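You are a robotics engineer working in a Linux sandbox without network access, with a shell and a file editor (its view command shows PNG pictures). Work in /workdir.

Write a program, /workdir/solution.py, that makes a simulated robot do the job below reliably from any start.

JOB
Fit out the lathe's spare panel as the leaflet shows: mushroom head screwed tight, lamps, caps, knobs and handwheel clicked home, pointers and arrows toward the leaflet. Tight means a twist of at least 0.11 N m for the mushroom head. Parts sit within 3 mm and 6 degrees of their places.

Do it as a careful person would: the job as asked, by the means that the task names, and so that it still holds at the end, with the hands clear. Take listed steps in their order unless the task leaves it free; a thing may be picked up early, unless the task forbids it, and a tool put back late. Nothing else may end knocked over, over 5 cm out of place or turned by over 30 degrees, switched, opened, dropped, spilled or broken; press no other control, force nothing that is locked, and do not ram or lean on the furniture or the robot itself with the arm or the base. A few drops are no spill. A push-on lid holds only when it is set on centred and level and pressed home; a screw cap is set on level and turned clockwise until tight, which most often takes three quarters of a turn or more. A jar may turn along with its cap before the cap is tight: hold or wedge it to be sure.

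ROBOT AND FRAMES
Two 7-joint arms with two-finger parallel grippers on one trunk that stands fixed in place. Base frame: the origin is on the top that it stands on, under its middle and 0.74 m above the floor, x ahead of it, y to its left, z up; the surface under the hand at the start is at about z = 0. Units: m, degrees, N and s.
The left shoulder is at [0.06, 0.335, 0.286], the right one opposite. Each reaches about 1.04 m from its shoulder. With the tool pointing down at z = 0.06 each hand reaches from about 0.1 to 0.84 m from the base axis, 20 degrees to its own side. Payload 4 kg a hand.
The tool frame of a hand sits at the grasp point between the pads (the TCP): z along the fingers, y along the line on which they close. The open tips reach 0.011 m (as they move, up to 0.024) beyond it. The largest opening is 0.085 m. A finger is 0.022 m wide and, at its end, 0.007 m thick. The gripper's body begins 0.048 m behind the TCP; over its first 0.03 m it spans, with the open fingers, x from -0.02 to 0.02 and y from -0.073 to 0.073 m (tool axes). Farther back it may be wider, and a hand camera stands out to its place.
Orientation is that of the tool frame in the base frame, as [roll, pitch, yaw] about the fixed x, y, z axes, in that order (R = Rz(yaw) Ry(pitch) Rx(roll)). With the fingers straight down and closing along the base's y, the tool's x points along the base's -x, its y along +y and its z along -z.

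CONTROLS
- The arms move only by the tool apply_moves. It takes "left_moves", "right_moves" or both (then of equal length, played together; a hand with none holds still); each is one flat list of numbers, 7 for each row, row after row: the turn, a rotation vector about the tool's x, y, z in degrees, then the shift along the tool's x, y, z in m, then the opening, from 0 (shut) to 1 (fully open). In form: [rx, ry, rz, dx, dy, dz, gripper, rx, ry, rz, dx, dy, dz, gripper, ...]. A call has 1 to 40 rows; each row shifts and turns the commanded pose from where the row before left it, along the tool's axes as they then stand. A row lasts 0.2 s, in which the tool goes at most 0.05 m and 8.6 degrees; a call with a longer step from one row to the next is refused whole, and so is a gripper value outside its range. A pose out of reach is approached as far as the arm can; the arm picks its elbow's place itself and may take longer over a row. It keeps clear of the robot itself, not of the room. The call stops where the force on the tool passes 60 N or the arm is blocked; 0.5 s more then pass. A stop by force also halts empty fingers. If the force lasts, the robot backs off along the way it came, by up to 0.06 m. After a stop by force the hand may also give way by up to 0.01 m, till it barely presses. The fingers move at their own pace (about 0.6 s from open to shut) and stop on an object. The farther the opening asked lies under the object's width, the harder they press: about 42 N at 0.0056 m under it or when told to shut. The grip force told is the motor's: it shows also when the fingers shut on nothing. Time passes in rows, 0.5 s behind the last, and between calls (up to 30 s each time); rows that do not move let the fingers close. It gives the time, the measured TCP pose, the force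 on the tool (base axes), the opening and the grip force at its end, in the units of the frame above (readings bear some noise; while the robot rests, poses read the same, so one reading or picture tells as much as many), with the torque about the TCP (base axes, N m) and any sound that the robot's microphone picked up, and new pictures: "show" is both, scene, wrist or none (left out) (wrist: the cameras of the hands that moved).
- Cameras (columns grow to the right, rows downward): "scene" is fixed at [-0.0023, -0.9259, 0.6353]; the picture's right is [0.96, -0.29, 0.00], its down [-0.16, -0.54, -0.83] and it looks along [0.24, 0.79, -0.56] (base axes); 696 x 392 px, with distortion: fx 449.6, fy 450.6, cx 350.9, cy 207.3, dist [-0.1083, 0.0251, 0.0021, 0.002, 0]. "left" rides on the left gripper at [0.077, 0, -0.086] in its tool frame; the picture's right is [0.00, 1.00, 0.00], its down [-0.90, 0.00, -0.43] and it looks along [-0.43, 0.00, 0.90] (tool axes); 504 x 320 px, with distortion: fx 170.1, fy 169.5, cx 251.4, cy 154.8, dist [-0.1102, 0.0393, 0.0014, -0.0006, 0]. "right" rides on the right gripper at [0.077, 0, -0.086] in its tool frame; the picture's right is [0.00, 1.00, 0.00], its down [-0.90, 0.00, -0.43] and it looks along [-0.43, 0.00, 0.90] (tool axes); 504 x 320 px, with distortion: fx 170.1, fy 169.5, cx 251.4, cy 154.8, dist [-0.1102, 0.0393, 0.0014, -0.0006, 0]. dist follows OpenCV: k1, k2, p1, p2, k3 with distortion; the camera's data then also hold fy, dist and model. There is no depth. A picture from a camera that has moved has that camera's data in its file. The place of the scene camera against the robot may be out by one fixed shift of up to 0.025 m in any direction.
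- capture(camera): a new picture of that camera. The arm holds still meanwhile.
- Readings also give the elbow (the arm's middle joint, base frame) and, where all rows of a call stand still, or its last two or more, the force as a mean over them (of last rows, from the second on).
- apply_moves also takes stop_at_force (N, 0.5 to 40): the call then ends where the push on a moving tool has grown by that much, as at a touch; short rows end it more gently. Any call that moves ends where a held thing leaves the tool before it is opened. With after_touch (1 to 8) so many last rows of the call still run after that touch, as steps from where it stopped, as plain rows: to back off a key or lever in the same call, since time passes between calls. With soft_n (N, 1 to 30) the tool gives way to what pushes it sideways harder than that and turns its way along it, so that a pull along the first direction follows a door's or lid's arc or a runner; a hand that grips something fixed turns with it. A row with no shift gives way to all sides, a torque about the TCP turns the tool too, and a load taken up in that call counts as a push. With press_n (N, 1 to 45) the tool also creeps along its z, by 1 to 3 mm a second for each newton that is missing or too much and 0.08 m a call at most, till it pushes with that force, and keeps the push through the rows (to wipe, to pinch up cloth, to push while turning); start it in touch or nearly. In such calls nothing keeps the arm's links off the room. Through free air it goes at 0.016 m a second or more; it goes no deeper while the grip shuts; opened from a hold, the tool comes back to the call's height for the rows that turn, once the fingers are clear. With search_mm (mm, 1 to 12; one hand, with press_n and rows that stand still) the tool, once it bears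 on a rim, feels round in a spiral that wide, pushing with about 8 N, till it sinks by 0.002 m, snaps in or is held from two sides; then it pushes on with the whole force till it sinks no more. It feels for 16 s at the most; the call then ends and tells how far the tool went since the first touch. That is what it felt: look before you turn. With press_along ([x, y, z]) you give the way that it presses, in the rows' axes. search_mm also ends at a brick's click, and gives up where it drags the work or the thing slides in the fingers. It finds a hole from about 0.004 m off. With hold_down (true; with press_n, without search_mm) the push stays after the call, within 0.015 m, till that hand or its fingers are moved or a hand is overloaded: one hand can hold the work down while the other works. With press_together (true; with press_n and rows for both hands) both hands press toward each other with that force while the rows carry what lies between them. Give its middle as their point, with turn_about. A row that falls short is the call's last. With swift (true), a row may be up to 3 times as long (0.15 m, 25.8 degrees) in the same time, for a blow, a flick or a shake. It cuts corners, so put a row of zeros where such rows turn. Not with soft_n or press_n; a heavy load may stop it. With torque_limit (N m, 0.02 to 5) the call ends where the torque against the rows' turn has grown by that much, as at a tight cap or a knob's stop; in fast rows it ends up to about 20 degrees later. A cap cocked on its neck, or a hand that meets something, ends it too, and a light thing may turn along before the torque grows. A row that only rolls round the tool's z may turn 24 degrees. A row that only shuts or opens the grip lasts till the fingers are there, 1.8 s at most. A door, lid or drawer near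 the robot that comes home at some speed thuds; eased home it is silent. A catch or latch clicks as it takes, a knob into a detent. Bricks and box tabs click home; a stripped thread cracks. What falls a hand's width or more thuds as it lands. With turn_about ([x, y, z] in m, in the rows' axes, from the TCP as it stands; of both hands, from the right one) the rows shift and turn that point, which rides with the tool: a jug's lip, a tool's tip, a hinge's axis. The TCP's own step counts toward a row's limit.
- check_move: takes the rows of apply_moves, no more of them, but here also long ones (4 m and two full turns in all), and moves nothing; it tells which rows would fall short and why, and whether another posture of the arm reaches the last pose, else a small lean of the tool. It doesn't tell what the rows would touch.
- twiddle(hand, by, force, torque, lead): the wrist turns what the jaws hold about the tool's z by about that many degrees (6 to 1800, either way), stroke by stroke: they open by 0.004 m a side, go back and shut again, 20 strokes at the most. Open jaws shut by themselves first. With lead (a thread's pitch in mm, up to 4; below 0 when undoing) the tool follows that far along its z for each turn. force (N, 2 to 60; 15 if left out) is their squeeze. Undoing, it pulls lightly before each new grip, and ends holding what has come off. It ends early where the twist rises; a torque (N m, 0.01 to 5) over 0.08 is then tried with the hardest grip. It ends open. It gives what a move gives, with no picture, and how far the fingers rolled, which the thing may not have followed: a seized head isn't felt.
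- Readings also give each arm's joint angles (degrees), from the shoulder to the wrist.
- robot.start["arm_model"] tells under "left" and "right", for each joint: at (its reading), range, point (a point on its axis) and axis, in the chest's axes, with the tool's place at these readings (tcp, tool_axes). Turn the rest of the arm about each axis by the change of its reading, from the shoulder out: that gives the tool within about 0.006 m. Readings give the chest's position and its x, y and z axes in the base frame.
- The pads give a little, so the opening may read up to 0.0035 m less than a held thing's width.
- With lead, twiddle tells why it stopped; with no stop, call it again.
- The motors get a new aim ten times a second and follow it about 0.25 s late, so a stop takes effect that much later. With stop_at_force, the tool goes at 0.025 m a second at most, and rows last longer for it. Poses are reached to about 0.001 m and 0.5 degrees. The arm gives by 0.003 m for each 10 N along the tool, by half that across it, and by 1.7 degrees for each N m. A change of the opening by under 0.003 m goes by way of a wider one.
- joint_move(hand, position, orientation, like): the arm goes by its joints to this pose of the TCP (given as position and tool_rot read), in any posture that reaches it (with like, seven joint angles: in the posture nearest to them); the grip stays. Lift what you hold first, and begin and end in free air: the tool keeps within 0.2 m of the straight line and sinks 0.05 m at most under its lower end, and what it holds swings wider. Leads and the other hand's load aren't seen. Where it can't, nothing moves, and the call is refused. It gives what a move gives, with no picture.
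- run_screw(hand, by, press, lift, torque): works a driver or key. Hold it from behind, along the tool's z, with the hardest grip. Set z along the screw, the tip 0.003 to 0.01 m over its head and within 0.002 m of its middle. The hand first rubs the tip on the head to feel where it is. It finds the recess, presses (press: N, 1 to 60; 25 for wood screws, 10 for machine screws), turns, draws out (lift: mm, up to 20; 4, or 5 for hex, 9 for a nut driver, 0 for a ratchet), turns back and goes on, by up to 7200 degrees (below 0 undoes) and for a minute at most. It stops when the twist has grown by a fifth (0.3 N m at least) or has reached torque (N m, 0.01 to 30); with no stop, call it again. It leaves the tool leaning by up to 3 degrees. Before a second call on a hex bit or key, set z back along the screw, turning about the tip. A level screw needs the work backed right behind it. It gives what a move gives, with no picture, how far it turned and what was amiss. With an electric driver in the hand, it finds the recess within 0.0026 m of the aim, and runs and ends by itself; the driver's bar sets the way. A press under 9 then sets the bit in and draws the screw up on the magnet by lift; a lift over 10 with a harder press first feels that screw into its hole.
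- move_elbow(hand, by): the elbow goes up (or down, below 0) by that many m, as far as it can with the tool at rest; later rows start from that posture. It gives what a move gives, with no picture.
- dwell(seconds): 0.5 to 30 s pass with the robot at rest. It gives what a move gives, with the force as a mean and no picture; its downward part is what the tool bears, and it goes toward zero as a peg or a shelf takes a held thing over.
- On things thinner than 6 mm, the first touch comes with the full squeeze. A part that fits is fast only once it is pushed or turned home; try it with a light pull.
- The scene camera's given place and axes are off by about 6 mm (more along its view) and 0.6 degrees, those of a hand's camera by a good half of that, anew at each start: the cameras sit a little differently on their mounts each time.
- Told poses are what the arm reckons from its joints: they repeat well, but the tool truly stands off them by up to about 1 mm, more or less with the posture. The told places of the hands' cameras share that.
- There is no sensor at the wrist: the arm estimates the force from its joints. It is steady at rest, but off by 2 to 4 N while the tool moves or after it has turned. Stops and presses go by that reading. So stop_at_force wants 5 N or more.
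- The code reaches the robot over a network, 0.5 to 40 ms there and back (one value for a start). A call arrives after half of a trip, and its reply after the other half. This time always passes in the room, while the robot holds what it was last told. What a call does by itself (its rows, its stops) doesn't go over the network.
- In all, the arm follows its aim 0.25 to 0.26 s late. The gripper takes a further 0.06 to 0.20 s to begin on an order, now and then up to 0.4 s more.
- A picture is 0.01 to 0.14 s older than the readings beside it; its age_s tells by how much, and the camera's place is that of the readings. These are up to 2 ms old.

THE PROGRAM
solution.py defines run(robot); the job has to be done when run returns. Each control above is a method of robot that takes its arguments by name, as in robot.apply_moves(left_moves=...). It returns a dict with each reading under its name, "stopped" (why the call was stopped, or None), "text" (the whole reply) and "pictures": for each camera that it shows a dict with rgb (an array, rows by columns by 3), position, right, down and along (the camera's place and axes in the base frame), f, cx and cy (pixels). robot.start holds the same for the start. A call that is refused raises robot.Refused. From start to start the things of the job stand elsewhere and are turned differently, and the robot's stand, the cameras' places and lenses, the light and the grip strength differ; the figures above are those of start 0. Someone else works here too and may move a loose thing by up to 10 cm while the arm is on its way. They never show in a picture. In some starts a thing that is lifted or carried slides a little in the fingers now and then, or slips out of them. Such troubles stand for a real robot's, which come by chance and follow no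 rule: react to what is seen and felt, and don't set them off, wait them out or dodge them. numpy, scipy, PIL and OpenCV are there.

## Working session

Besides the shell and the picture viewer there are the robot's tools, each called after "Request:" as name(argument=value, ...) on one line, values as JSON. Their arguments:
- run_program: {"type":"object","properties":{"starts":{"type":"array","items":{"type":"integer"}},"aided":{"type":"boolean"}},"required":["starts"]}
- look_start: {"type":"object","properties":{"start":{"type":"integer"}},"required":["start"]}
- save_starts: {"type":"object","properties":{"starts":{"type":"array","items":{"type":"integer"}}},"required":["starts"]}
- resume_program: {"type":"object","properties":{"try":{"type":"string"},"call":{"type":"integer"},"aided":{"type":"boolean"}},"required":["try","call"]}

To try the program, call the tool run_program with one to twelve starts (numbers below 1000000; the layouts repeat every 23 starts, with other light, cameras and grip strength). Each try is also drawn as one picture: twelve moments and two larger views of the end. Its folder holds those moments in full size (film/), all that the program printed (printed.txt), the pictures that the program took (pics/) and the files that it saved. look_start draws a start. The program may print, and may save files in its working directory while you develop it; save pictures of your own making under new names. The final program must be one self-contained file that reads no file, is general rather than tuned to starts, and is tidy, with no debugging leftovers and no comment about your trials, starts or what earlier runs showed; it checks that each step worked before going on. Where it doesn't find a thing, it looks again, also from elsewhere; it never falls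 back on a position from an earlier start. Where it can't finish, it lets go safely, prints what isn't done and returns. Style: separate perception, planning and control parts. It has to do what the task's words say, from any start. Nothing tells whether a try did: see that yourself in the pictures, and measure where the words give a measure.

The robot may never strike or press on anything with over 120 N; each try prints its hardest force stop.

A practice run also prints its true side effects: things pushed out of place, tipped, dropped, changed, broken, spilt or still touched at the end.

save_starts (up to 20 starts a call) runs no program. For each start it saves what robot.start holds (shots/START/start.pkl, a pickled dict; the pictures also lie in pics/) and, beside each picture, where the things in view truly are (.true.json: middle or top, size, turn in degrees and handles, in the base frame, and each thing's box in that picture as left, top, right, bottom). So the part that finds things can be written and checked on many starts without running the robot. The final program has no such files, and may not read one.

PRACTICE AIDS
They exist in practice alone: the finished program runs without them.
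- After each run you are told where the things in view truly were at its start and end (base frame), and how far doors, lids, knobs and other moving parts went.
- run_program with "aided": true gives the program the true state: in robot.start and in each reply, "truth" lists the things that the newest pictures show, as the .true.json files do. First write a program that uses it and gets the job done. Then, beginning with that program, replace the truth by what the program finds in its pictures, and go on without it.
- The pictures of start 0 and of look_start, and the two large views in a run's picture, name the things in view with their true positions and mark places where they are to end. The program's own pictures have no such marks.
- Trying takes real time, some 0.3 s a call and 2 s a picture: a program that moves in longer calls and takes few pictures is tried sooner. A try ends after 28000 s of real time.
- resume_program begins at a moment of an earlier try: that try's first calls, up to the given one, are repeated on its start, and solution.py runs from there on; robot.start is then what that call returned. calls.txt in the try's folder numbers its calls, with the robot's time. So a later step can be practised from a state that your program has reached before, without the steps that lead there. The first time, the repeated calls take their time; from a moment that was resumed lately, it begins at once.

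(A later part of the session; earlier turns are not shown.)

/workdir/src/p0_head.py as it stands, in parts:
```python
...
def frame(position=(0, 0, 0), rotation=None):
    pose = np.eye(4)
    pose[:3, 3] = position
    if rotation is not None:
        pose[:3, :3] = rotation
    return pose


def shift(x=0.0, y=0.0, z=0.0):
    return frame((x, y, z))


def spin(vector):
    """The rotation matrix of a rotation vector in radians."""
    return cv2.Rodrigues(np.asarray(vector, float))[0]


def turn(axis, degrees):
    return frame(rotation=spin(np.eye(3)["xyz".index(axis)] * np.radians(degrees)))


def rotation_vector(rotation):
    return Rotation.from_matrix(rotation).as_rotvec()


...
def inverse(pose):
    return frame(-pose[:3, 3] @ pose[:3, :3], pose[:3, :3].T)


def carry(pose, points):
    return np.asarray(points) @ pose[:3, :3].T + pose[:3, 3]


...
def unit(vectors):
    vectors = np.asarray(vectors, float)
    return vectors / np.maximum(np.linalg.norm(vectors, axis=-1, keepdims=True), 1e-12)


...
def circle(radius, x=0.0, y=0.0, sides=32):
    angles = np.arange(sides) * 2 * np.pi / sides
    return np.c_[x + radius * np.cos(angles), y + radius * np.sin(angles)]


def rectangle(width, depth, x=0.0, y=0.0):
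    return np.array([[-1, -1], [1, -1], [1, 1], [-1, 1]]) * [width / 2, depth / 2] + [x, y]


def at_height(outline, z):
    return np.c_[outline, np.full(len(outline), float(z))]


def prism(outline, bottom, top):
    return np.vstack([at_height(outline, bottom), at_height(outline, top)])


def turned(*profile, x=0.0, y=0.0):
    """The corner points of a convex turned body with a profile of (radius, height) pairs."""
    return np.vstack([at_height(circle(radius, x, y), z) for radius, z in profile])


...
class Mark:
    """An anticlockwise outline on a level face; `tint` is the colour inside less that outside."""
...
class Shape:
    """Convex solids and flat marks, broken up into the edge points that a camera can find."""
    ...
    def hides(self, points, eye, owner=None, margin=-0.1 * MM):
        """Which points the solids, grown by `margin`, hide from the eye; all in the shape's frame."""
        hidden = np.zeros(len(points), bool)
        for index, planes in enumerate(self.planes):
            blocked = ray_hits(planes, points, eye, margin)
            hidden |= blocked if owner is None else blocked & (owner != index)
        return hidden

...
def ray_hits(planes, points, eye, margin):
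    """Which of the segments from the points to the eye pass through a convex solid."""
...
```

View /workdir/v/a.png

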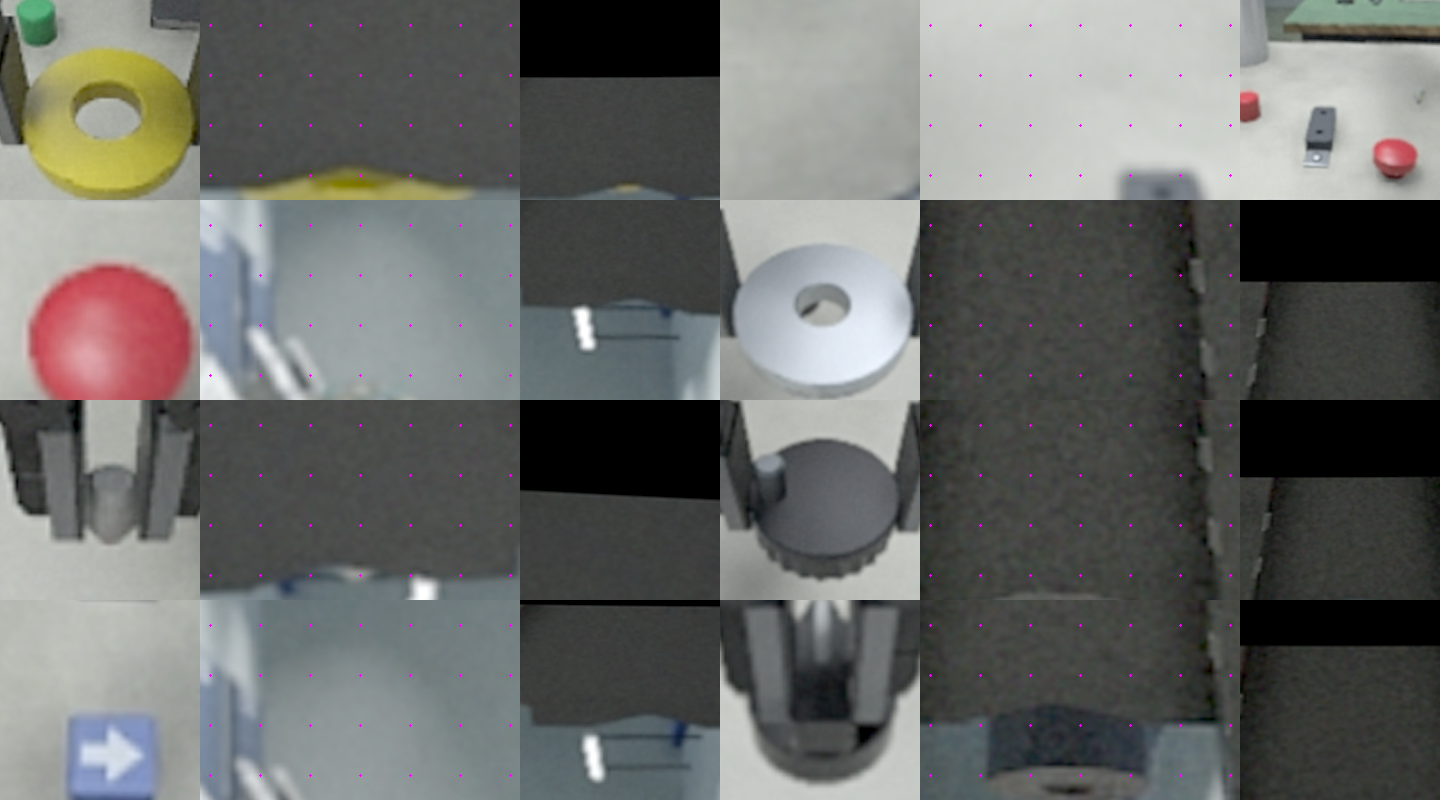

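```bash
cd /workdir; grep -B3 "^shutmh" runs/007_start0/printed.txt | cut -c1-260; cat > src/p1_models.py <<'E'

# ======================================================================================
# Models of the parts, the panel, the leaflet and the hand
# ======================================================================================

RED, GREEN, BLUE, YELLOW = (1, -0.5, -0.5), (-0.7, 1, -0.3), (-0.6, -0.4, 1), (0.6, 0.4, -1)
LIGHT, DARK = (1, 1, 1), (-1, -1, -1)

PANEL_SIZE = (296, 168, 45)
PANEL_TOP = PANEL_SIZE[2] * MM
STOP, MODE, FEED, WHEEL = (-110, 36), (-32, 36), (36, 36), (108, -21)
START, HOLD, JOG, RESET = (-112, -45), (-56, -45), (-4, -45), (42, -45)
BADGE = (107, 66)


def post(place, *profile):
    return turned(*profile, x=place[0], y=place[1])


def panel_shape():
    """The bare panel: origin in the middle of its top, x to the right, y toward the leaflet."""
    marks = [Mark(rectangle(69, 15, *BADGE), 0, (1, 0.9, -0.2)),
             Mark(rectangle(28.6, 28.6, *RESET), 0, (1, 0.9, -0.2)),
             Mark(rectangle(28.6, 28.6, *JOG), 0, (-0.2, 0.1, 1)),
             Mark(circle(20.4, *START), 0, (-0.1, 1, 0)),
             Mark(circle(20.4, *HOLD), 0, (1, 0, -0.2)),
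             Mark(circle(14, *MODE), 0, DARK),
             Mark(circle(14, *FEED), 0, LIGHT)]
    marks += [Mark(np.array([[0, 18], [4.5, 29], [-4.5, 29]]) + place, 0, LIGHT) for place in (MODE, FEED)]
    posts = [post(STOP, (10, 0), (10, 12)), post(STOP, (5, 0), (5, 24)),
             post(WHEEL, (8, 0), (8, 10)), post(WHEEL, (4, 0), (4, 20))]
    posts += [post(place, (10, 0), (10, 11)) for place in (START, HOLD)]
    posts += [post(place, (9, 0), (9, 4), (4, 18)) for place in (MODE, FEED)]
    posts += [prism(rectangle(8, 8, *place), 0, 11) for place in (JOG, RESET)]
    return Shape(posts, marks, outlined=0)


PANEL = panel_shape()

MAX_OPENING = 0.085
CAMERA_IN_TOOL = frame((0.0768, 0.0, -0.086)) @ turn("z", 90) @ turn("x", -25.47)


def tip_reach(opening):
    """How far the finger tips reach beyond the grasp point; they swing forward as they close."""
    return np.sqrt(0.0572 ** 2 - (0.0372 - (MAX_OPENING - opening) / 2) ** 2) - 0.0327


@lru_cache(maxsize=None)
def hand_solids(opening_mm):
    """The hand in its tool frame: both fingers with their links, the palm, then what lies behind."""
    gap, tip = opening_mm / 2, tip_reach(opening_mm * MM) / MM
    swing = np.radians((85 - opening_mm) * 0.54 - 6)
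    knuckle = (31 + 34 * np.cos(swing), -86 + 32 * np.sin(swing))
    sections = [(11, [(gap, tip), (gap + 7, tip), (gap + 9, tip - 38), (gap, tip - 38)]),
                (14, [(gap, tip - 38), (gap + 10, tip - 37), (gap + 31, tip - 46), (gap + 31, tip - 54), (gap, tip - 54)]),
                (20, [(gap + 1, tip - 48), (gap + 31, tip - 50), (knuckle[0] + 9, knuckle[1] - 3), (36, -96), (7, -82)])]
    fingers = [np.array([(x, side * y, z) for x in (-half, half) for y, z in outline])
               for half, outline in sections for side in (-1, 1)]
    palm = np.vstack([at_height(rectangle(42, 40), -48), turned((38, -80), (43, -105), (39, -140))])
    camera = np.array([(x, y, z) for x, z in ((58, -92), (80, -80), (96, -110), (72, -122)) for y in (-23, 23)])
    return fingers + [palm, camera, prism(rectangle(28, 50, -45), -130, -78),
                      prism(rectangle(50, 96, 60), -198, -124), turned((44, -140), (46, -330))]


@lru_cache(maxsize=None)
def hand_planes(opening_mm):
    """The faces of those solids of the hand that its own camera has in sight."""
    return [np.unique(ConvexHull(solid * MM).equations.round(6), axis=0) for solid in hand_solids(opening_mm)[:7]]

E
cat > src/p2_view.py <<'E'

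# ======================================================================================
# Perception
# ======================================================================================

@dataclass
class Mount:
    """Where a hand's camera sits in its tool frame."""
    pose: np.ndarray = field(default_factory=CAMERA_IN_TOOL.copy)
    calibrated: bool = False


class View:
    """A picture of a hand's camera, with the pose and opening of the hand that took it."""

    def __init__(self, picture, tool, opening, mount):
        self.rgb = np.asarray(picture["rgb"], np.float32)
        self.focal = np.array([picture["f"], picture.get("fy", picture["f"])], float)
        self.centre = np.array([picture["cx"], picture["cy"]]) - 0.5
        self.distortion = np.asarray(picture.get("dist", np.zeros(5)), float)
        self.tool, self.opening, self.mount = tool, opening, mount

    @property
    def pose(self):
        return self.tool @ self.mount.pose

    @property
    def eye(self):
        return self.pose[:3, 3]

    def pixels(self, points):
        """The pixels of points given in the camera's frame."""
        flat = points[..., :2] / np.maximum(points[..., 2:], 1e-3)
        x, y = flat[..., 0], flat[..., 1]
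        k1, k2, p1, p2, k3 = self.distortion
        r2 = np.minimum(x * x + y * y, 4.5)
        scale = 1 + r2 * (k1 + r2 * (k2 + r2 * k3))
        bent = np.stack([x * scale + 2 * p1 * x * y + p2 * (r2 + 2 * x * x),
                         y * scale + 2 * p2 * x * y + p1 * (r2 + 2 * y * y)], -1)
        return np.clip(bent * self.focal + self.centre, -3000, 3000)

    def project(self, points):
        return self.pixels(carry(inverse(self.pose), points))

    def depth(self, points):
        return (np.asarray(points) - self.eye) @ self.pose[:3, 2]

    @cached_property
    def open_sky(self):
        """1 where the picture is clear of its border and of the hand."""
        mask = np.zeros(self.rgb.shape[:2], np.uint8)
        mask[2:-2, 2:-2] = 1
        for solid in hand_solids(round(self.opening / MM))[:7]:
            points = carry(inverse(CAMERA_IN_TOOL), solid * MM)
            rays = points / np.maximum(points[:, 2:], 0.01)
            hull = rays[ConvexHull(rays[:, :2]).vertices]
            border = np.vstack([np.linspace(a, b, 12) for a, b in zip(hull, np.roll(hull, -1, axis=0))])
            cv2.fillPoly(mask, [self.pixels(border).round().astype(np.int32)], 0)
        return cv2.erode(mask, np.ones((7, 7), np.uint8))

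    @cached_property
    def slopes(self):
        smooth = cv2.GaussianBlur(self.rgb, (0, 0), 0.7)
        return [cv2.Sobel(smooth, cv2.CV_32F, dx, 1 - dx, ksize=3, scale=1 / 8) for dx in (1, 0)]

    def sees(self, points):
        """Which points are inside the picture and not behind the hand."""
        pixels = self.project(points)
        seen = np.all((pixels > 3) & (pixels < np.array(self.rgb.shape[1::-1]) - 4), axis=1) & (self.depth(points) > 0.02)
        doubtful = np.flatnonzero(seen & (sample(self.open_sky, pixels) == 0))
        if len(doubtful):
            local = carry(inverse(self.tool), points[doubtful])
            for planes in hand_planes(round(self.opening / MM)):
                seen[doubtful] &= ~ray_hits(planes, local, self.mount.pose[:3, 3], 1.2 * MM)
        return seen


def sample(image, pixels, method=cv2.INTER_LINEAR):
    flat = np.asarray(pixels, np.float32).reshape(-1, 2)
    width = min(max(len(flat), 1), 1024)
    padded = np.vstack([flat, np.zeros((-len(flat) % width if len(flat) else 1, 2), np.float32)])
    values = cv2.remap(image, padded.reshape(-1, width, 2), None, method)
    return values.reshape(len(padded), -1)[:len(flat)].reshape(np.shape(pixels)[:-1] + image.shape[2:])


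def edge_strength(slopes, tints):
    """How strongly colour slopes speak for edges: along the tint where one is known, else in any way."""
    along_tint = np.maximum(np.sum(slopes * tints, -1), 0.0)
    return np.where(np.any(tints != 0, -1), along_tint, np.linalg.norm(slopes, axis=-1))


class Edges:
    """The edges of a shape that one view should show, and where it does show them."""

    def __init__(self, view, shape, pose, hidden=None):
        self.view = view
        points, tangents, outward, lengths, tints = shape.edges(carry(inverse(pose), view.eye))
        world = carry(pose, points)
        keep = view.sees(world)
        if hidden is not None:
            keep &= ~hidden(world, view.eye)
        self.points, self.tints = points[keep], tints[keep]
        self.pixels = view.project(world[keep])
        step = 0.1 * MM
        run = view.project(carry(pose, self.points + step * tangents[keep])) - self.pixels
        out = view.project(carry(pose, self.points + step * outward[keep])) - self.pixels
        normals = unit(run[:, ::-1] * [1, -1])
        self.normals = normals * np.sign(np.sum(normals * out, 1))[:, None]
        self.lengths = np.linalg.norm(run, axis=1) / step * lengths[keep]
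        self.found, self.weights = self.pixels, np.zeros(len(self.points))

    def search(self, reach):
        """Looks for the edges up to `reach` pixels to either side."""
        step = 0.25
        offsets = np.arange(-reach - 0.75, reach + 0.76, step)
        spots = self.pixels[:, None] + offsets[None, :, None] * self.normals[:, None]
        aside = 0.6 * self.normals[:, None, ::-1] * [1, -1]
        profile = sum(sample(self.view.rgb, spots + side * aside, cv2.INTER_CUBIC) for side in (-1, 1)) / 2
        strength = edge_strength((profile[:, :-6] - profile[:, 6:]) / (6 * step), self.tints[:, None])
        offsets = offsets[3:-3]
        rows = np.arange(len(strength))
        middle = strength[:, 1:-1]
        peaks = middle * (middle >= strength[:, :-2]) * (middle > strength[:, 2:])
        best = np.argmax(np.sqrt(peaks) * np.exp(-0.5 * (offsets[1:-1] / reach) ** 2), axis=1)
        before, peak, after = (strength[rows, best + k] for k in range(3))
        fine = (after - before) / (2 * np.maximum(2 * peak - before - after, 1e-6))
        self.found = self.pixels + (offsets[best + 1] + step * np.clip(fine, -0.5, 0.5))[:, None] * self.normals
        self.weights = self.lengths * credit(peaks[rows, best])
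        return self

    def misses(self, in_camera):
        """The distances in pixels from the edges found, for a pose of the shape in the camera's frame."""
        return np.sum((self.view.pixels(carry(in_camera, self.points)) - self.found) * self.normals, 1)


def credit(strength):
    """0 for a slope within the picture's grain, toward 1 for a plain edge."""
    return strength ** 2 / (strength ** 2 + 7.0 ** 2)


def robust_fit(misses, weights, spreads, start, tolerance):
    """The parameters, expected within `spreads` of zero, that bring most `misses` to zero."""
    values = np.array(start, float)
    for _ in range(4):
        base = misses(values)
        slopes = np.stack([(misses(values + step) - base) / 0.01 for step in 0.01 * np.diag(spreads)], 1)
        scaled = np.zeros(len(values))
        for _ in range(4):
            trust = weights / (1 + ((base + slopes @ scaled) / tolerance) ** 2) ** 2 / 0.5 ** 2
            normal = slopes.T @ (trust[:, None] * slopes) + np.eye(len(values))
            scaled = -np.linalg.solve(normal, slopes.T @ (trust * base) + values / spreads)
        values = values + scaled * spreads
        if np.abs(slopes @ scaled).max(initial=0) < 0.1:
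            break
    return values


def nudge(values):
    """A small pose change: three shifts, then a rotation vector."""
    return frame(values[:3], spin(values[3:6]))


def slide(pose, values):
    """A pose shifted along the base axes and turned about its own upright."""
    return frame(pose[:3, 3] + values[:3], spin(UP * values[3]) @ pose[:3, :3])


def fit_pose(views, shape, place, spreads, reaches, hidden=None):
    """Fits `place(parameters)` to the edges; gives the pose, the share of edges met and their length."""
    values = np.zeros(len(spreads))
    for reach in reaches:
        edges = [Edges(view, shape, place(values), hidden).search(reach) for view in views]
        cameras = [inverse(view.pose) for view in views]

        def misses(trial):
            pose = place(trial)
            return np.concatenate([e.misses(camera @ pose) for e, camera in zip(edges, cameras)])

        weights = np.concatenate([e.weights for e in edges])
        values = robust_fit(misses, weights, np.asarray(spreads), values, 0.6 * reach)
    length = sum(e.lengths.sum() for e in edges)
    return place(values), np.sum(weights * np.exp(-0.5 * (misses(values) / 0.7) ** 2)) / max(length, 1.0), length


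def calibrate(views, panel, hidden=None):
    """Finds the panel's pose together with the mount of the camera that took all the views."""
    spreads = np.r_[[10 * MM] * 2, 0.7 * MM, 0.05, [3 * MM] * 3, [np.radians(0.4)] * 3, [0.3 * MM] * 3 * len(views)]
    values = np.zeros(len(spreads))
    mount = views[0].mount
    tools = [inverse(view.tool) for view in views]

    def panel_in(trial, index):
        return shift(*trial[10 + 3 * index:13 + 3 * index]) @ slide(panel, trial)

    def misses(trial):
        camera = inverse(CAMERA_IN_TOOL @ nudge(trial[4:10]))
        return np.concatenate([e.misses(camera @ tools[i] @ panel_in(trial, i)) for i, e in enumerate(edges)])

    for reach in (7, 4, 2.5, 1.5):
        mount.pose = CAMERA_IN_TOOL @ nudge(values[4:10])
        edges = [Edges(view, PANEL, panel_in(values, i), hidden).search(reach) for i, view in enumerate(views)]
        weights = np.concatenate([e.weights for e in edges])
        values = robust_fit(misses, weights, spreads, values, 0.6 * reach)
    mount.pose = CAMERA_IN_TOOL @ nudge(values[4:10])
    share = np.sum(weights * np.exp(-0.5 * (misses(values) / 0.7) ** 2)) / max(sum(e.lengths.sum() for e in edges), 1.0)
    return slide(panel, values), share

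E
cat > dev/lib.py <<'E'
import glob,pickle,time,sys,os
for _f in sorted(glob.glob('/workdir/src/p*.py')): exec(compile(open(_f).read(),_f,'exec'))
np.set_printoptions(precision=2,suppress=True,linewidth=170)
def oldviews(run,mounts):
    out=[]
    for l in pickle.load(open(f'/workdir/runs/{run}/log.pkl','rb')):
        h=l['hand']; r=l['read']
        v=View(l['pic'],frame(r[h+'_position'],Rotation.from_euler('xyz',r[h+'_tool_rot'],degrees=True).as_matrix()),r[h+'_opening'],mounts[h]); v.tag=l['tag']; v.hand=h; out.append(v)
    return out
def crop(v,shape,pose,n=220,pad=1.25,hidden=None,draw=True,gamma=.65):
    uv=v.project(carry(pose,np.vstack([shape.corners,shape.points]))); c=(uv.min(0)+uv.max(0))/2; half=max((uv.max(0)-uv.min(0)).max()/2*pad,12); k=n/2/half
    g=(np.arange(n)-n/2+.5)/k; im=sample(v.rgb,np.stack(np.meshgrid(g+c[0],g+c[1]),-1),cv2.INTER_CUBIC)
    im=np.ascontiguousarray((255*(im.clip(0,255)/255)**gamma).astype(np.uint8)[...,::-1])
    if draw:
        for p in (Edges(v,shape,pose,hidden).pixels-c)*k+n/2-.5:
            x,y=np.round(p).astype(int)
            if 0<=x<n-1 and 0<=y<n-1: im[y,x:x+2]=(255,0,255)
    return im
def sheet(ims,cols,name='v/a.png'):
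    ims=list(ims); ims+=[np.zeros_like(ims[0])]*(-len(ims)%cols)
    cv2.imwrite('/workdir/'+name,np.vstack([np.hstack(ims[i:i+cols]) for i in range(0,len(ims),cols)]))
def show(T): return np.r_[T[:3,3]*1e3,np.degrees(rotation_vector(T[:3,:3]))]
E
cat > dev/t1.py <<'E'
from dev.lib import *
M={h:Mount() for h in HANDS}
V=oldviews('005_start0',M); P=[v for v in V if v.tag=='panel'][:24]
p0=frame((.296,-.202,.045))@turn('z',-89)
for sub in ([0,10,16],[1,10,16,21],[0,1,10],[0,9,11,13],[1,9,12,16,19],range(24)):
    t=time.time(); p,s=calibrate([P[i] for i in sub],p0); print(len(sub),show(p),show(M['right'].pose@inverse(CAMERA_IN_TOOL)),round(s,2),round(time.time()-t,1))
pickle.dump((p,M['right'].pose),open('dev/cal0.pkl','wb'))
D=[]
for v in P:
    q,s,l=fit_pose([v],PANEL,lambda x:slide(p,x),[.002]*3+[.01],(2.5,1.5)); D.append(np.r_[show(q)-show(p),s]); v.tool=p@inverse(q)@v.tool
print(np.std(D,0),np.mean(D,0))
for nm,sh,pl in [('stop',Shape([turned((10.3,0),(10.3,12)),turned((5,0),(5,23),(4,24))]),STOP),('wheel',Shape([turned((8,0),(8,8)),turned((4,0),(4,19),(3,20))]),WHEEL),('start',Shape([turned((10,1),(10,11))],[Mark(circle(3.5),11)]),START),('hold',Shape([turned((10,1),(10,11))],[Mark(circle(3.5),11)]),HOLD),('jog',Shape([prism(rectangle(8,8),2,11)]),JOG),('reset',Shape([prism(rectangle(8,8),2,11)]),RESET),('mode',Shape([turned((4,4),(4,18))],tint=(1,.3,-1)),MODE),('feed',Shape([turned((4,4),(4,18))],tint=(1,.3,-1)),FEED)]:
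    q,s,l=fit_pose(P,sh,lambda x:p@shift(pl[0]*MM+x[0],pl[1]*MM+x[1],x[2]),[.003]*3,(3,2,1.5)); print(nm,show(inverse(p)@q)[:3],round(s,2))
ims=[]
for v in (P[1],P[13]):
    im=cv2.resize(v.rgb[...,::-1]**.6*9.1*(0.7+.3*v.open_sky[...,None])+(1-v.open_sky[...,None])*np.float32([0,0,40]),None,fx=1.5,fy=1.5).clip(0,255).astype(np.uint8)
    for q in Edges(v,PANEL,p).pixels: im[int(q[1]*1.5+.75),int(q[0]*1.5+.75)]=(255,0,255)
    ims.append(im)
sheet(ims,2)
E
python3 -m dev.t1
```

```text
go left [0.302 0.032 0.2  ] err mm [-0.2  0.3 -0.4] deg [ 0.4 -0.3  0.2] None [19.4, 23.0, -42.9, 106.3, 18.9, 58.0, 20.0] F [-1.3, 1.0, -0.9] t 58.4
go left [0.302 0.032 0.09 ] err mm [ 1.3 -5.  12.5] deg [0.59 4.5  0.18] None [22.4, 31.2, -36.8, 117.1, 27.7, 36.1, 13.4] F [-2.1, 4.3, 27.7] t 59.5
go left [0.302  0.032  0.0351] err mm [ 2.8 -7.  63.1] deg [1.28 6.1  0.23] stopped in row 2 (left hand): the force on the tool changed by as much as was asked (hand on the other arm); the commanded pose now lies on the row's line, as far along as the tool got
shutmh 64.0 [0.3039, 0.0257, 0.0987] [-178.8, -5.7, -90.1] 0.0 31.6 None
3 [ 294.19 -200.32   44.88    0.      0.    -89.98] [ 0.46  0.51 -1.5   0.18  0.49 -0.03] 0.82 0.3
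4 [ 294.39 -200.16   44.91    0.      0.    -89.87] [ 1.04  0.28 -1.38  0.11  0.2  -0.17] 0.83 0.3
3 [ 294.45 -199.87   44.91   -0.     -0.    -90.07] [ 1.19  0.59 -1.39  0.07  0.16 -0.03] 0.86 0.2
4 [ 294.53 -200.13   45.13   -0.     -0.    -90.02] [ 0.93  0.45 -1.74  0.05  0.19 -0.07] 0.85 0.4
5 [ 294.28 -200.13   45.03    0.      0.    -89.96] [ 1.04  0.43 -1.49  0.13  0.2  -0.11] 0.84 0.5
24 [ 294.42 -200.19   44.97   -0.     -0.    -90.01] [ 1.07  0.32 -1.43  0.09  0.18 -0.05] 0.84 4.5
[0.27 0.22 0.3  0.   0.   0.07 0.05] [ 0.    0.01 -0.01  0.    0.    0.01  0.84]
stop [-108.36   33.88   -0.59] 0.6
wheel [104.76 -19.8    2.02] 0.6
start [-112.06  -44.97   -0.12] 0.76
hold [-56.07 -44.97  -0.02] 0.77
jog [ -4.14 -44.97  -0.27] 0.62
reset [ 41.93 -45.08  -0.24] 0.61
mode [-32.13  36.38  -4.17] 0.43
feed [35.91 36.23 -4.38] 0.4
```

View /workdir/v/a.png

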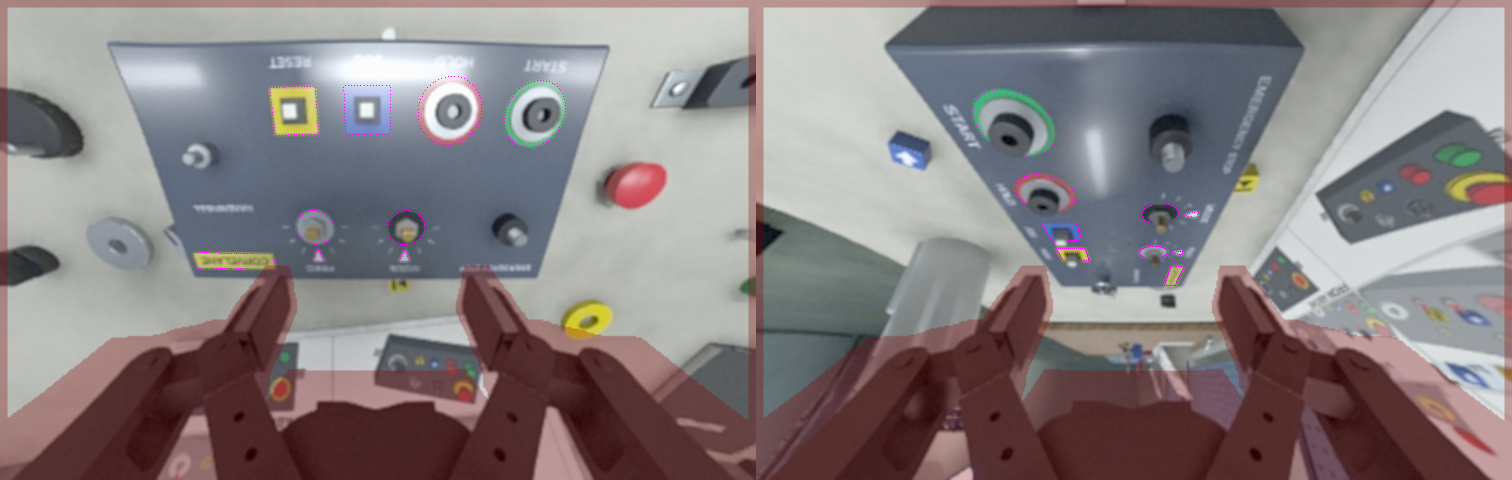

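```bash
cd /workdir; cat > dev/t2.py <<'E'
from dev.lib import *
from scipy.optimize import minimize
M={h:Mount() for h in HANDS}
V=sum([oldviews(r,M) for r in ('004_start0','005_start0')],[]); V7=oldviews('007_start0',M); V6=oldviews('006_start0',M)
p,M['right'].pose=pickle.load(open('dev/cal0.pkl','rb'))
LV=[v for v in V+V7 if v.hand=='left' and v.tool[2,2]<-.7 and len(Edges(v,PANEL,p).points)>250]
q,s=calibrate(LV[::2],p); print(len(LV),show(q),show(M['left'].pose@inverse(CAMERA_IN_TOOL)),s)
for v in V+V7:
    if v.tool[2,2]<-.7 and Edges(v,PANEL,p).lengths.sum()>500:
        q,s,l=fit_pose([v],PANEL,lambda x:slide(p,x),[.0005]*3+[.001],(2.5,1.5)); v.tool=p@inverse(q)@v.tool
def ridge(w,back,sh,tipw,tip): return np.array([[-w,-back],[w,-back],[w,sh],[tipw,tip],[-tipw,tip],[-w,sh]])
def arrow(w,b,m,hw,t): return np.array([[-w,-b],[w,-b],[w,m],[hw,m],[0,t],[-hw,m],[-w,m]])
T=lambda x,y,a:frame((x,y,0))@turn('z',a)
knob=lambda tint,st:(lambda r,h,w,b,sh,tw,t,lw,l0,l1:Shape([turned((r,0),(r,h)),prism(ridge(w,b,sh,tw,t),5,26)],[Mark(rectangle(lw,l1-l0,0,(l0+l1)/2),26,tint)],st))
J={'mk':(knob(LIGHT,DARK),[17,11,6,16,7,1.5,17,3,-1,16],T(.387,-.547,79)),
'fk':(knob(DARK,(0,0,0)),[17,11,6,16,7,1.5,17,3,-1,16],T(.356,-.371,116)),
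'hw':(lambda r,h,pr,px:Shape([turned((r,0),(r,h)),turned((pr,5),(pr,30),x=px)],[],(0,0,0)),[24,18,4.5,16],T(.259,-.462,5)),
'sr':(lambda r,h,ri:Shape([turned((r,0),(r,h),(ri,10))],[Mark(circle(ri),10,DARK)]),[29,6,8.7],T(.368,-.449,0)),
'sc':(lambda r,h,ri:Shape([turned((r,0),(r,h),(ri,10))],[Mark(circle(ri),10)],YELLOW),[28,8,11],T(.469,.061,0)),
'mh':(lambda rs,h0,h1,h2,h3,r:Shape([turned((rs,h0),(r,h1),(r,h2),(13,h3),(5,27.8)),turned((rs,0),(rs,15))],[],RED),[9,10,13,21,25.5,20],T(.302,.032,0)),
'bc':(lambda r,h:Shape([turned((r,0),(r,h-1),(r-1,h))],[],GREEN),[15,29.3],T(.416,.227,0)),
'pl':(lambda r,h0,h1,rt,rp:Shape([turned((r,h0),(r,h1),(rt,22)),turned((rp,0),(rp,12))],[Mark(circle(rt),22,LIGHT)]),[6,8,18,4,3],T(.353,.169,0)),
'jk':(lambda a,w,b,m,hw,t:Shape([np.vstack([at_height(rectangle(22,22),0),at_height(rectangle(a,a),15)])],[Mark(arrow(w,b,m,hw,t),15,(1,.8,.3))],BLUE),[21,2.3,7.5,0,6.5,8],T(.138,-.135,-32)),
'rk':(lambda a,w,b,t,bw,b0,b1:Shape([np.vstack([at_height(rectangle(22,22),0),at_height(rectangle(a,a),15)])],[Mark(np.array([[-w,-b],[w,-b],[0,t]]),15,(-1,-1,0)),Mark(rectangle(bw,b1-b0,0,(b0+b1)/2),15,(-1,-1,0))],YELLOW),[21,7,7,3,15,4,7],T(.404,-.168,-173)),
'stop':(lambda r,h,r2,h2:Shape([turned((r,0),(r,h)),turned((r2,0),(r2,h2-1),(r2-1,h2))]),[10.3,12,5,24],p@shift(-.108,.034)),
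'wheel':(lambda r,h,r2,h2:Shape([turned((r,0),(r,h)),turned((r2,0),(r2,h2-1),(r2-1,h2))]),[8,10,4,22],p@shift(.105,-.020))}
def sc(views,sh,poses):
    a=b=0
    for v,q in zip(views,poses):
        e=Edges(v,sh,q); g=-(sample(v.slopes[0],e.pixels,cv2.INTER_CUBIC)*e.normals[:,:1]+sample(v.slopes[1],e.pixels,cv2.INTER_CUBIC)*e.normals[:,1:])
        a+=(np.sqrt(edge_strength(g,e.tints)+1)*e.lengths).sum(); b+=e.lengths.sum()
    return a/b
ims=[]
box=Shape([prism(rectangle(296,168),-45,0)]); hid=lambda P,e:box.hides(carry(inverse(p),P),carry(inverse(p),e))
for k,(f,x0,pose) in J.items():
    if len(sys.argv)>1 and k not in sys.argv: continue
    x=np.array(x0,float); sh=f(*x)
    vs=[v for v in V+[w for w in V7 if w.tag in(k+'0',k+'1') or k in('jk','rk')] if v.sees(carry(pose,sh.corners)).mean()>.9 and hid(carry(pose,sh.corners+[0,0,.001]),v.eye).mean()<.4]
    vs=sorted(vs,key=lambda v:np.linalg.norm(v.eye-pose[:3,3]))[:7]
    for it in range(2):
        pose,s,l=fit_pose(vs,sh,lambda z,q=pose:slide(q,z),[.002,.002,1e-6,.1],(4,2.5,1.5))
        poses=[fit_pose([v],sh,lambda z:slide(pose,z),[.0002,.0002,.0001,1e-5],(2,1.5))[0] for v in vs]
        for i in range(len(x)):
            ds=np.arange(-3,4)*(.5 if it==0 else .2); val=[sc(vs,f(*(x+d*np.eye(len(x))[i])),poses) for d in ds]; x[i]+=ds[np.argmax(val)]
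        sh=f(*x)
    print(k,x,show(pose if len(k)==2 else inverse(p)@pose),round(s,2))
    el=np.argsort([unit(v.eye-pose[:3,3])[2] for v in vs])
    ims+=[crop(vs[i],sh,poses[i],200) for i in (el[0],el[-1])]
sheet(ims,8)
E
time python3 -m dev.t2
```

```text
3 [ 298.06 -200.     44.86    0.      0.    -89.85] [ 0.46  0.3  -1.46 -0.1   0.44 -0.  ] 0.7197989881829812
mk [16.8 11.6  6.  15.   9.1  3.4 17.   3.2 -2.2 15.5] [ 387.34 -546.58    0.      0.      0.     79.01] 0.76
fk [17.  11.8  5.5 15.   9.1  1.  17.5  2.5 -1.8 14.8] [ 356.22 -371.1    -0.      0.      0.    115.87] 0.68
hw [23.3 16.3  3.3 15.9] [ 259.12 -462.06   -0.      0.      0.      4.98] 0.68
sr [28.6  8.1  9. ] [ 368.34 -449.28    0.      0.      0.     -6.03] 0.68
sc [28.   8.4 11.7] [468.14  59.24   0.     0.     0.    -3.14] 0.49
mh [ 6.9  7.9 11.5 21.2 26.4 20. ] [300.9   29.88   0.     0.     0.    -0.52] 0.5
bc [14.3 29.5] [413.41 225.07   0.     0.     0.    -6.55] 0.39
pl [ 6.   7.4 18.8  4.   2. ] [354.88 166.82  -0.     0.     0.     7.88] 0.49
jk [20.3  3.8  7.3 -1.   6.8  8.7] [ 137.87 -134.96    0.      0.      0.    -34.86] 0.41
rk [21.2  6.2  7.   2.1 15.   3.8  7. ] [ 403.01 -167.95   -0.     -0.     -0.   -172.78] 0.64
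stop [10.3 11.8  4.5 25.5] [-108.49   33.67   -0.      0.      0.      6.29] 0.53
wheel [ 7.3 12.1  3.8 21.9] [104.67 -19.8    0.     0.     0.    -7.88] 0.68
real	0m20.016s
user	0m19.274s
sys	0m0.908s
```

View /workdir/v/a.png

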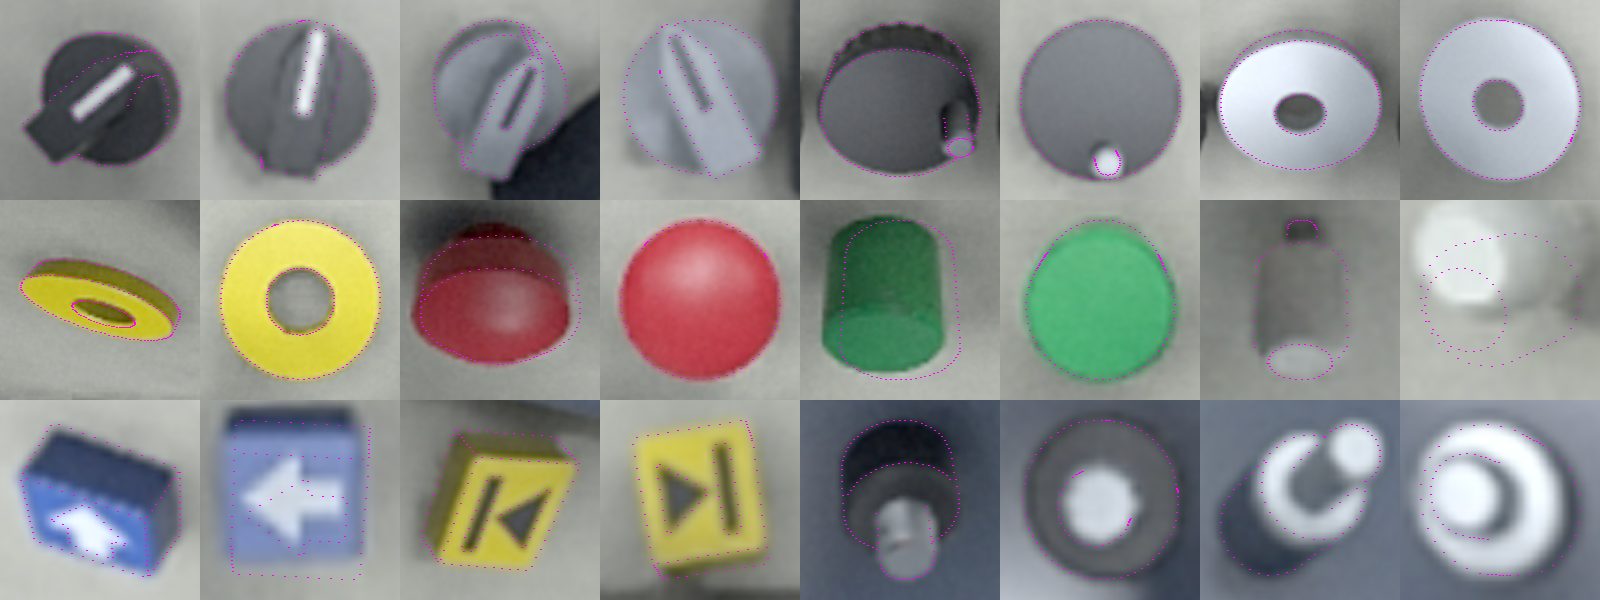

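```bash
cd /workdir; cat > dev/t3.py <<'E'
from dev.lib import *
M={h:Mount() for h in HANDS}
V=oldviews('004_start0',M); V6=oldviews('006_start0',M)
p,M['right'].pose=pickle.load(open('dev/cal0.pkl','rb'))
Lf=frame((.572,-.225,0))@turn('z',-81)
def rect(v,y0,ang):
    B=Lf@shift(y=y0)@turn('x',ang); a=np.arange(-230,230)*MM; b=np.arange(330,-20,-1)*MM
    P=carry(B,np.stack(np.broadcast_arrays(a[None],b[:,None],0),-1)); uv=v.project(P)
    return np.where(sample(v.open_sky,uv)[...,None]>0,sample(v.rgb,uv),np.nan)
import warnings; warnings.simplefilter('ignore')
best=[]
for y0 in np.arange(-.100,-.089,.002):
    for ang in (56,58,60,62,64):
        A=np.log([rect(v,y0,ang)[40:320:2,30:430:2].mean(2) for v in V]); A-=np.nanpercentile(A,80,axis=(1,2),keepdims=True); best.append((np.nanmean(np.nanstd(A,0)),y0,ang))
print(sorted(best)[:3]); _,y0,ang=min(best)
im=np.nan_to_num(np.nanmedian([rect(v,y0,ang) for v in V],0))[...,::-1].astype(np.uint8).copy()
for x in range(30,460,50):
    for y in range(30,350,50): cv2.circle(im,(x,y),1,(255,0,255),-1)
# pole seen from the side (x-z plane), and bench from above
def plane(v,P): 
    im=(255*(sample(v.rgb,v.project(P))/255)**.6)[...,::-1].astype(np.uint8).copy()
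    for x in range(30,460,50):
        for y in range(30,350,50): cv2.circle(im,(x,y),3 if (x,y)==(230,330) else 1,(255,0,255),-1)
    return im
a=np.arange(-230,230)*MM; b=np.arange(330,-20,-1)*MM
i2=plane(V6[4],np.stack(np.broadcast_arrays(2*a[None],0,2*b[:,None]),-1))
i3=plane(V6[7],np.stack(np.broadcast_arrays(a[None],0,b[:,None]),-1))
i4=plane(V6[6],np.stack(np.broadcast_arrays(2*b[:,None]-.2,-2*a[None],0),-1))
i5=plane(V6[6],np.stack(np.broadcast_arrays(b[:,None]-.2,-a[None],0.1),-1))
i6=plane(V[0],np.stack(np.broadcast_arrays(3*b[:,None],-3*a[None],0),-1))
print(V6[4].eye,V6[7].eye,V6[6].eye)
sheet([im,i2,i3,i4,i5,i6],3)
E
python3 -m dev.t3
```

```text
[(np.float32(0.13827275), np.float64(-0.1), 60), (np.float32(0.14001437), np.float64(-0.098), 60), (np.float32(0.1467072), np.float64(-0.094), 62)]
[ 0.36 -0.18  0.35] [ 0.15 -0.13  0.34] [ 0.28 -0.02  0.34]
```

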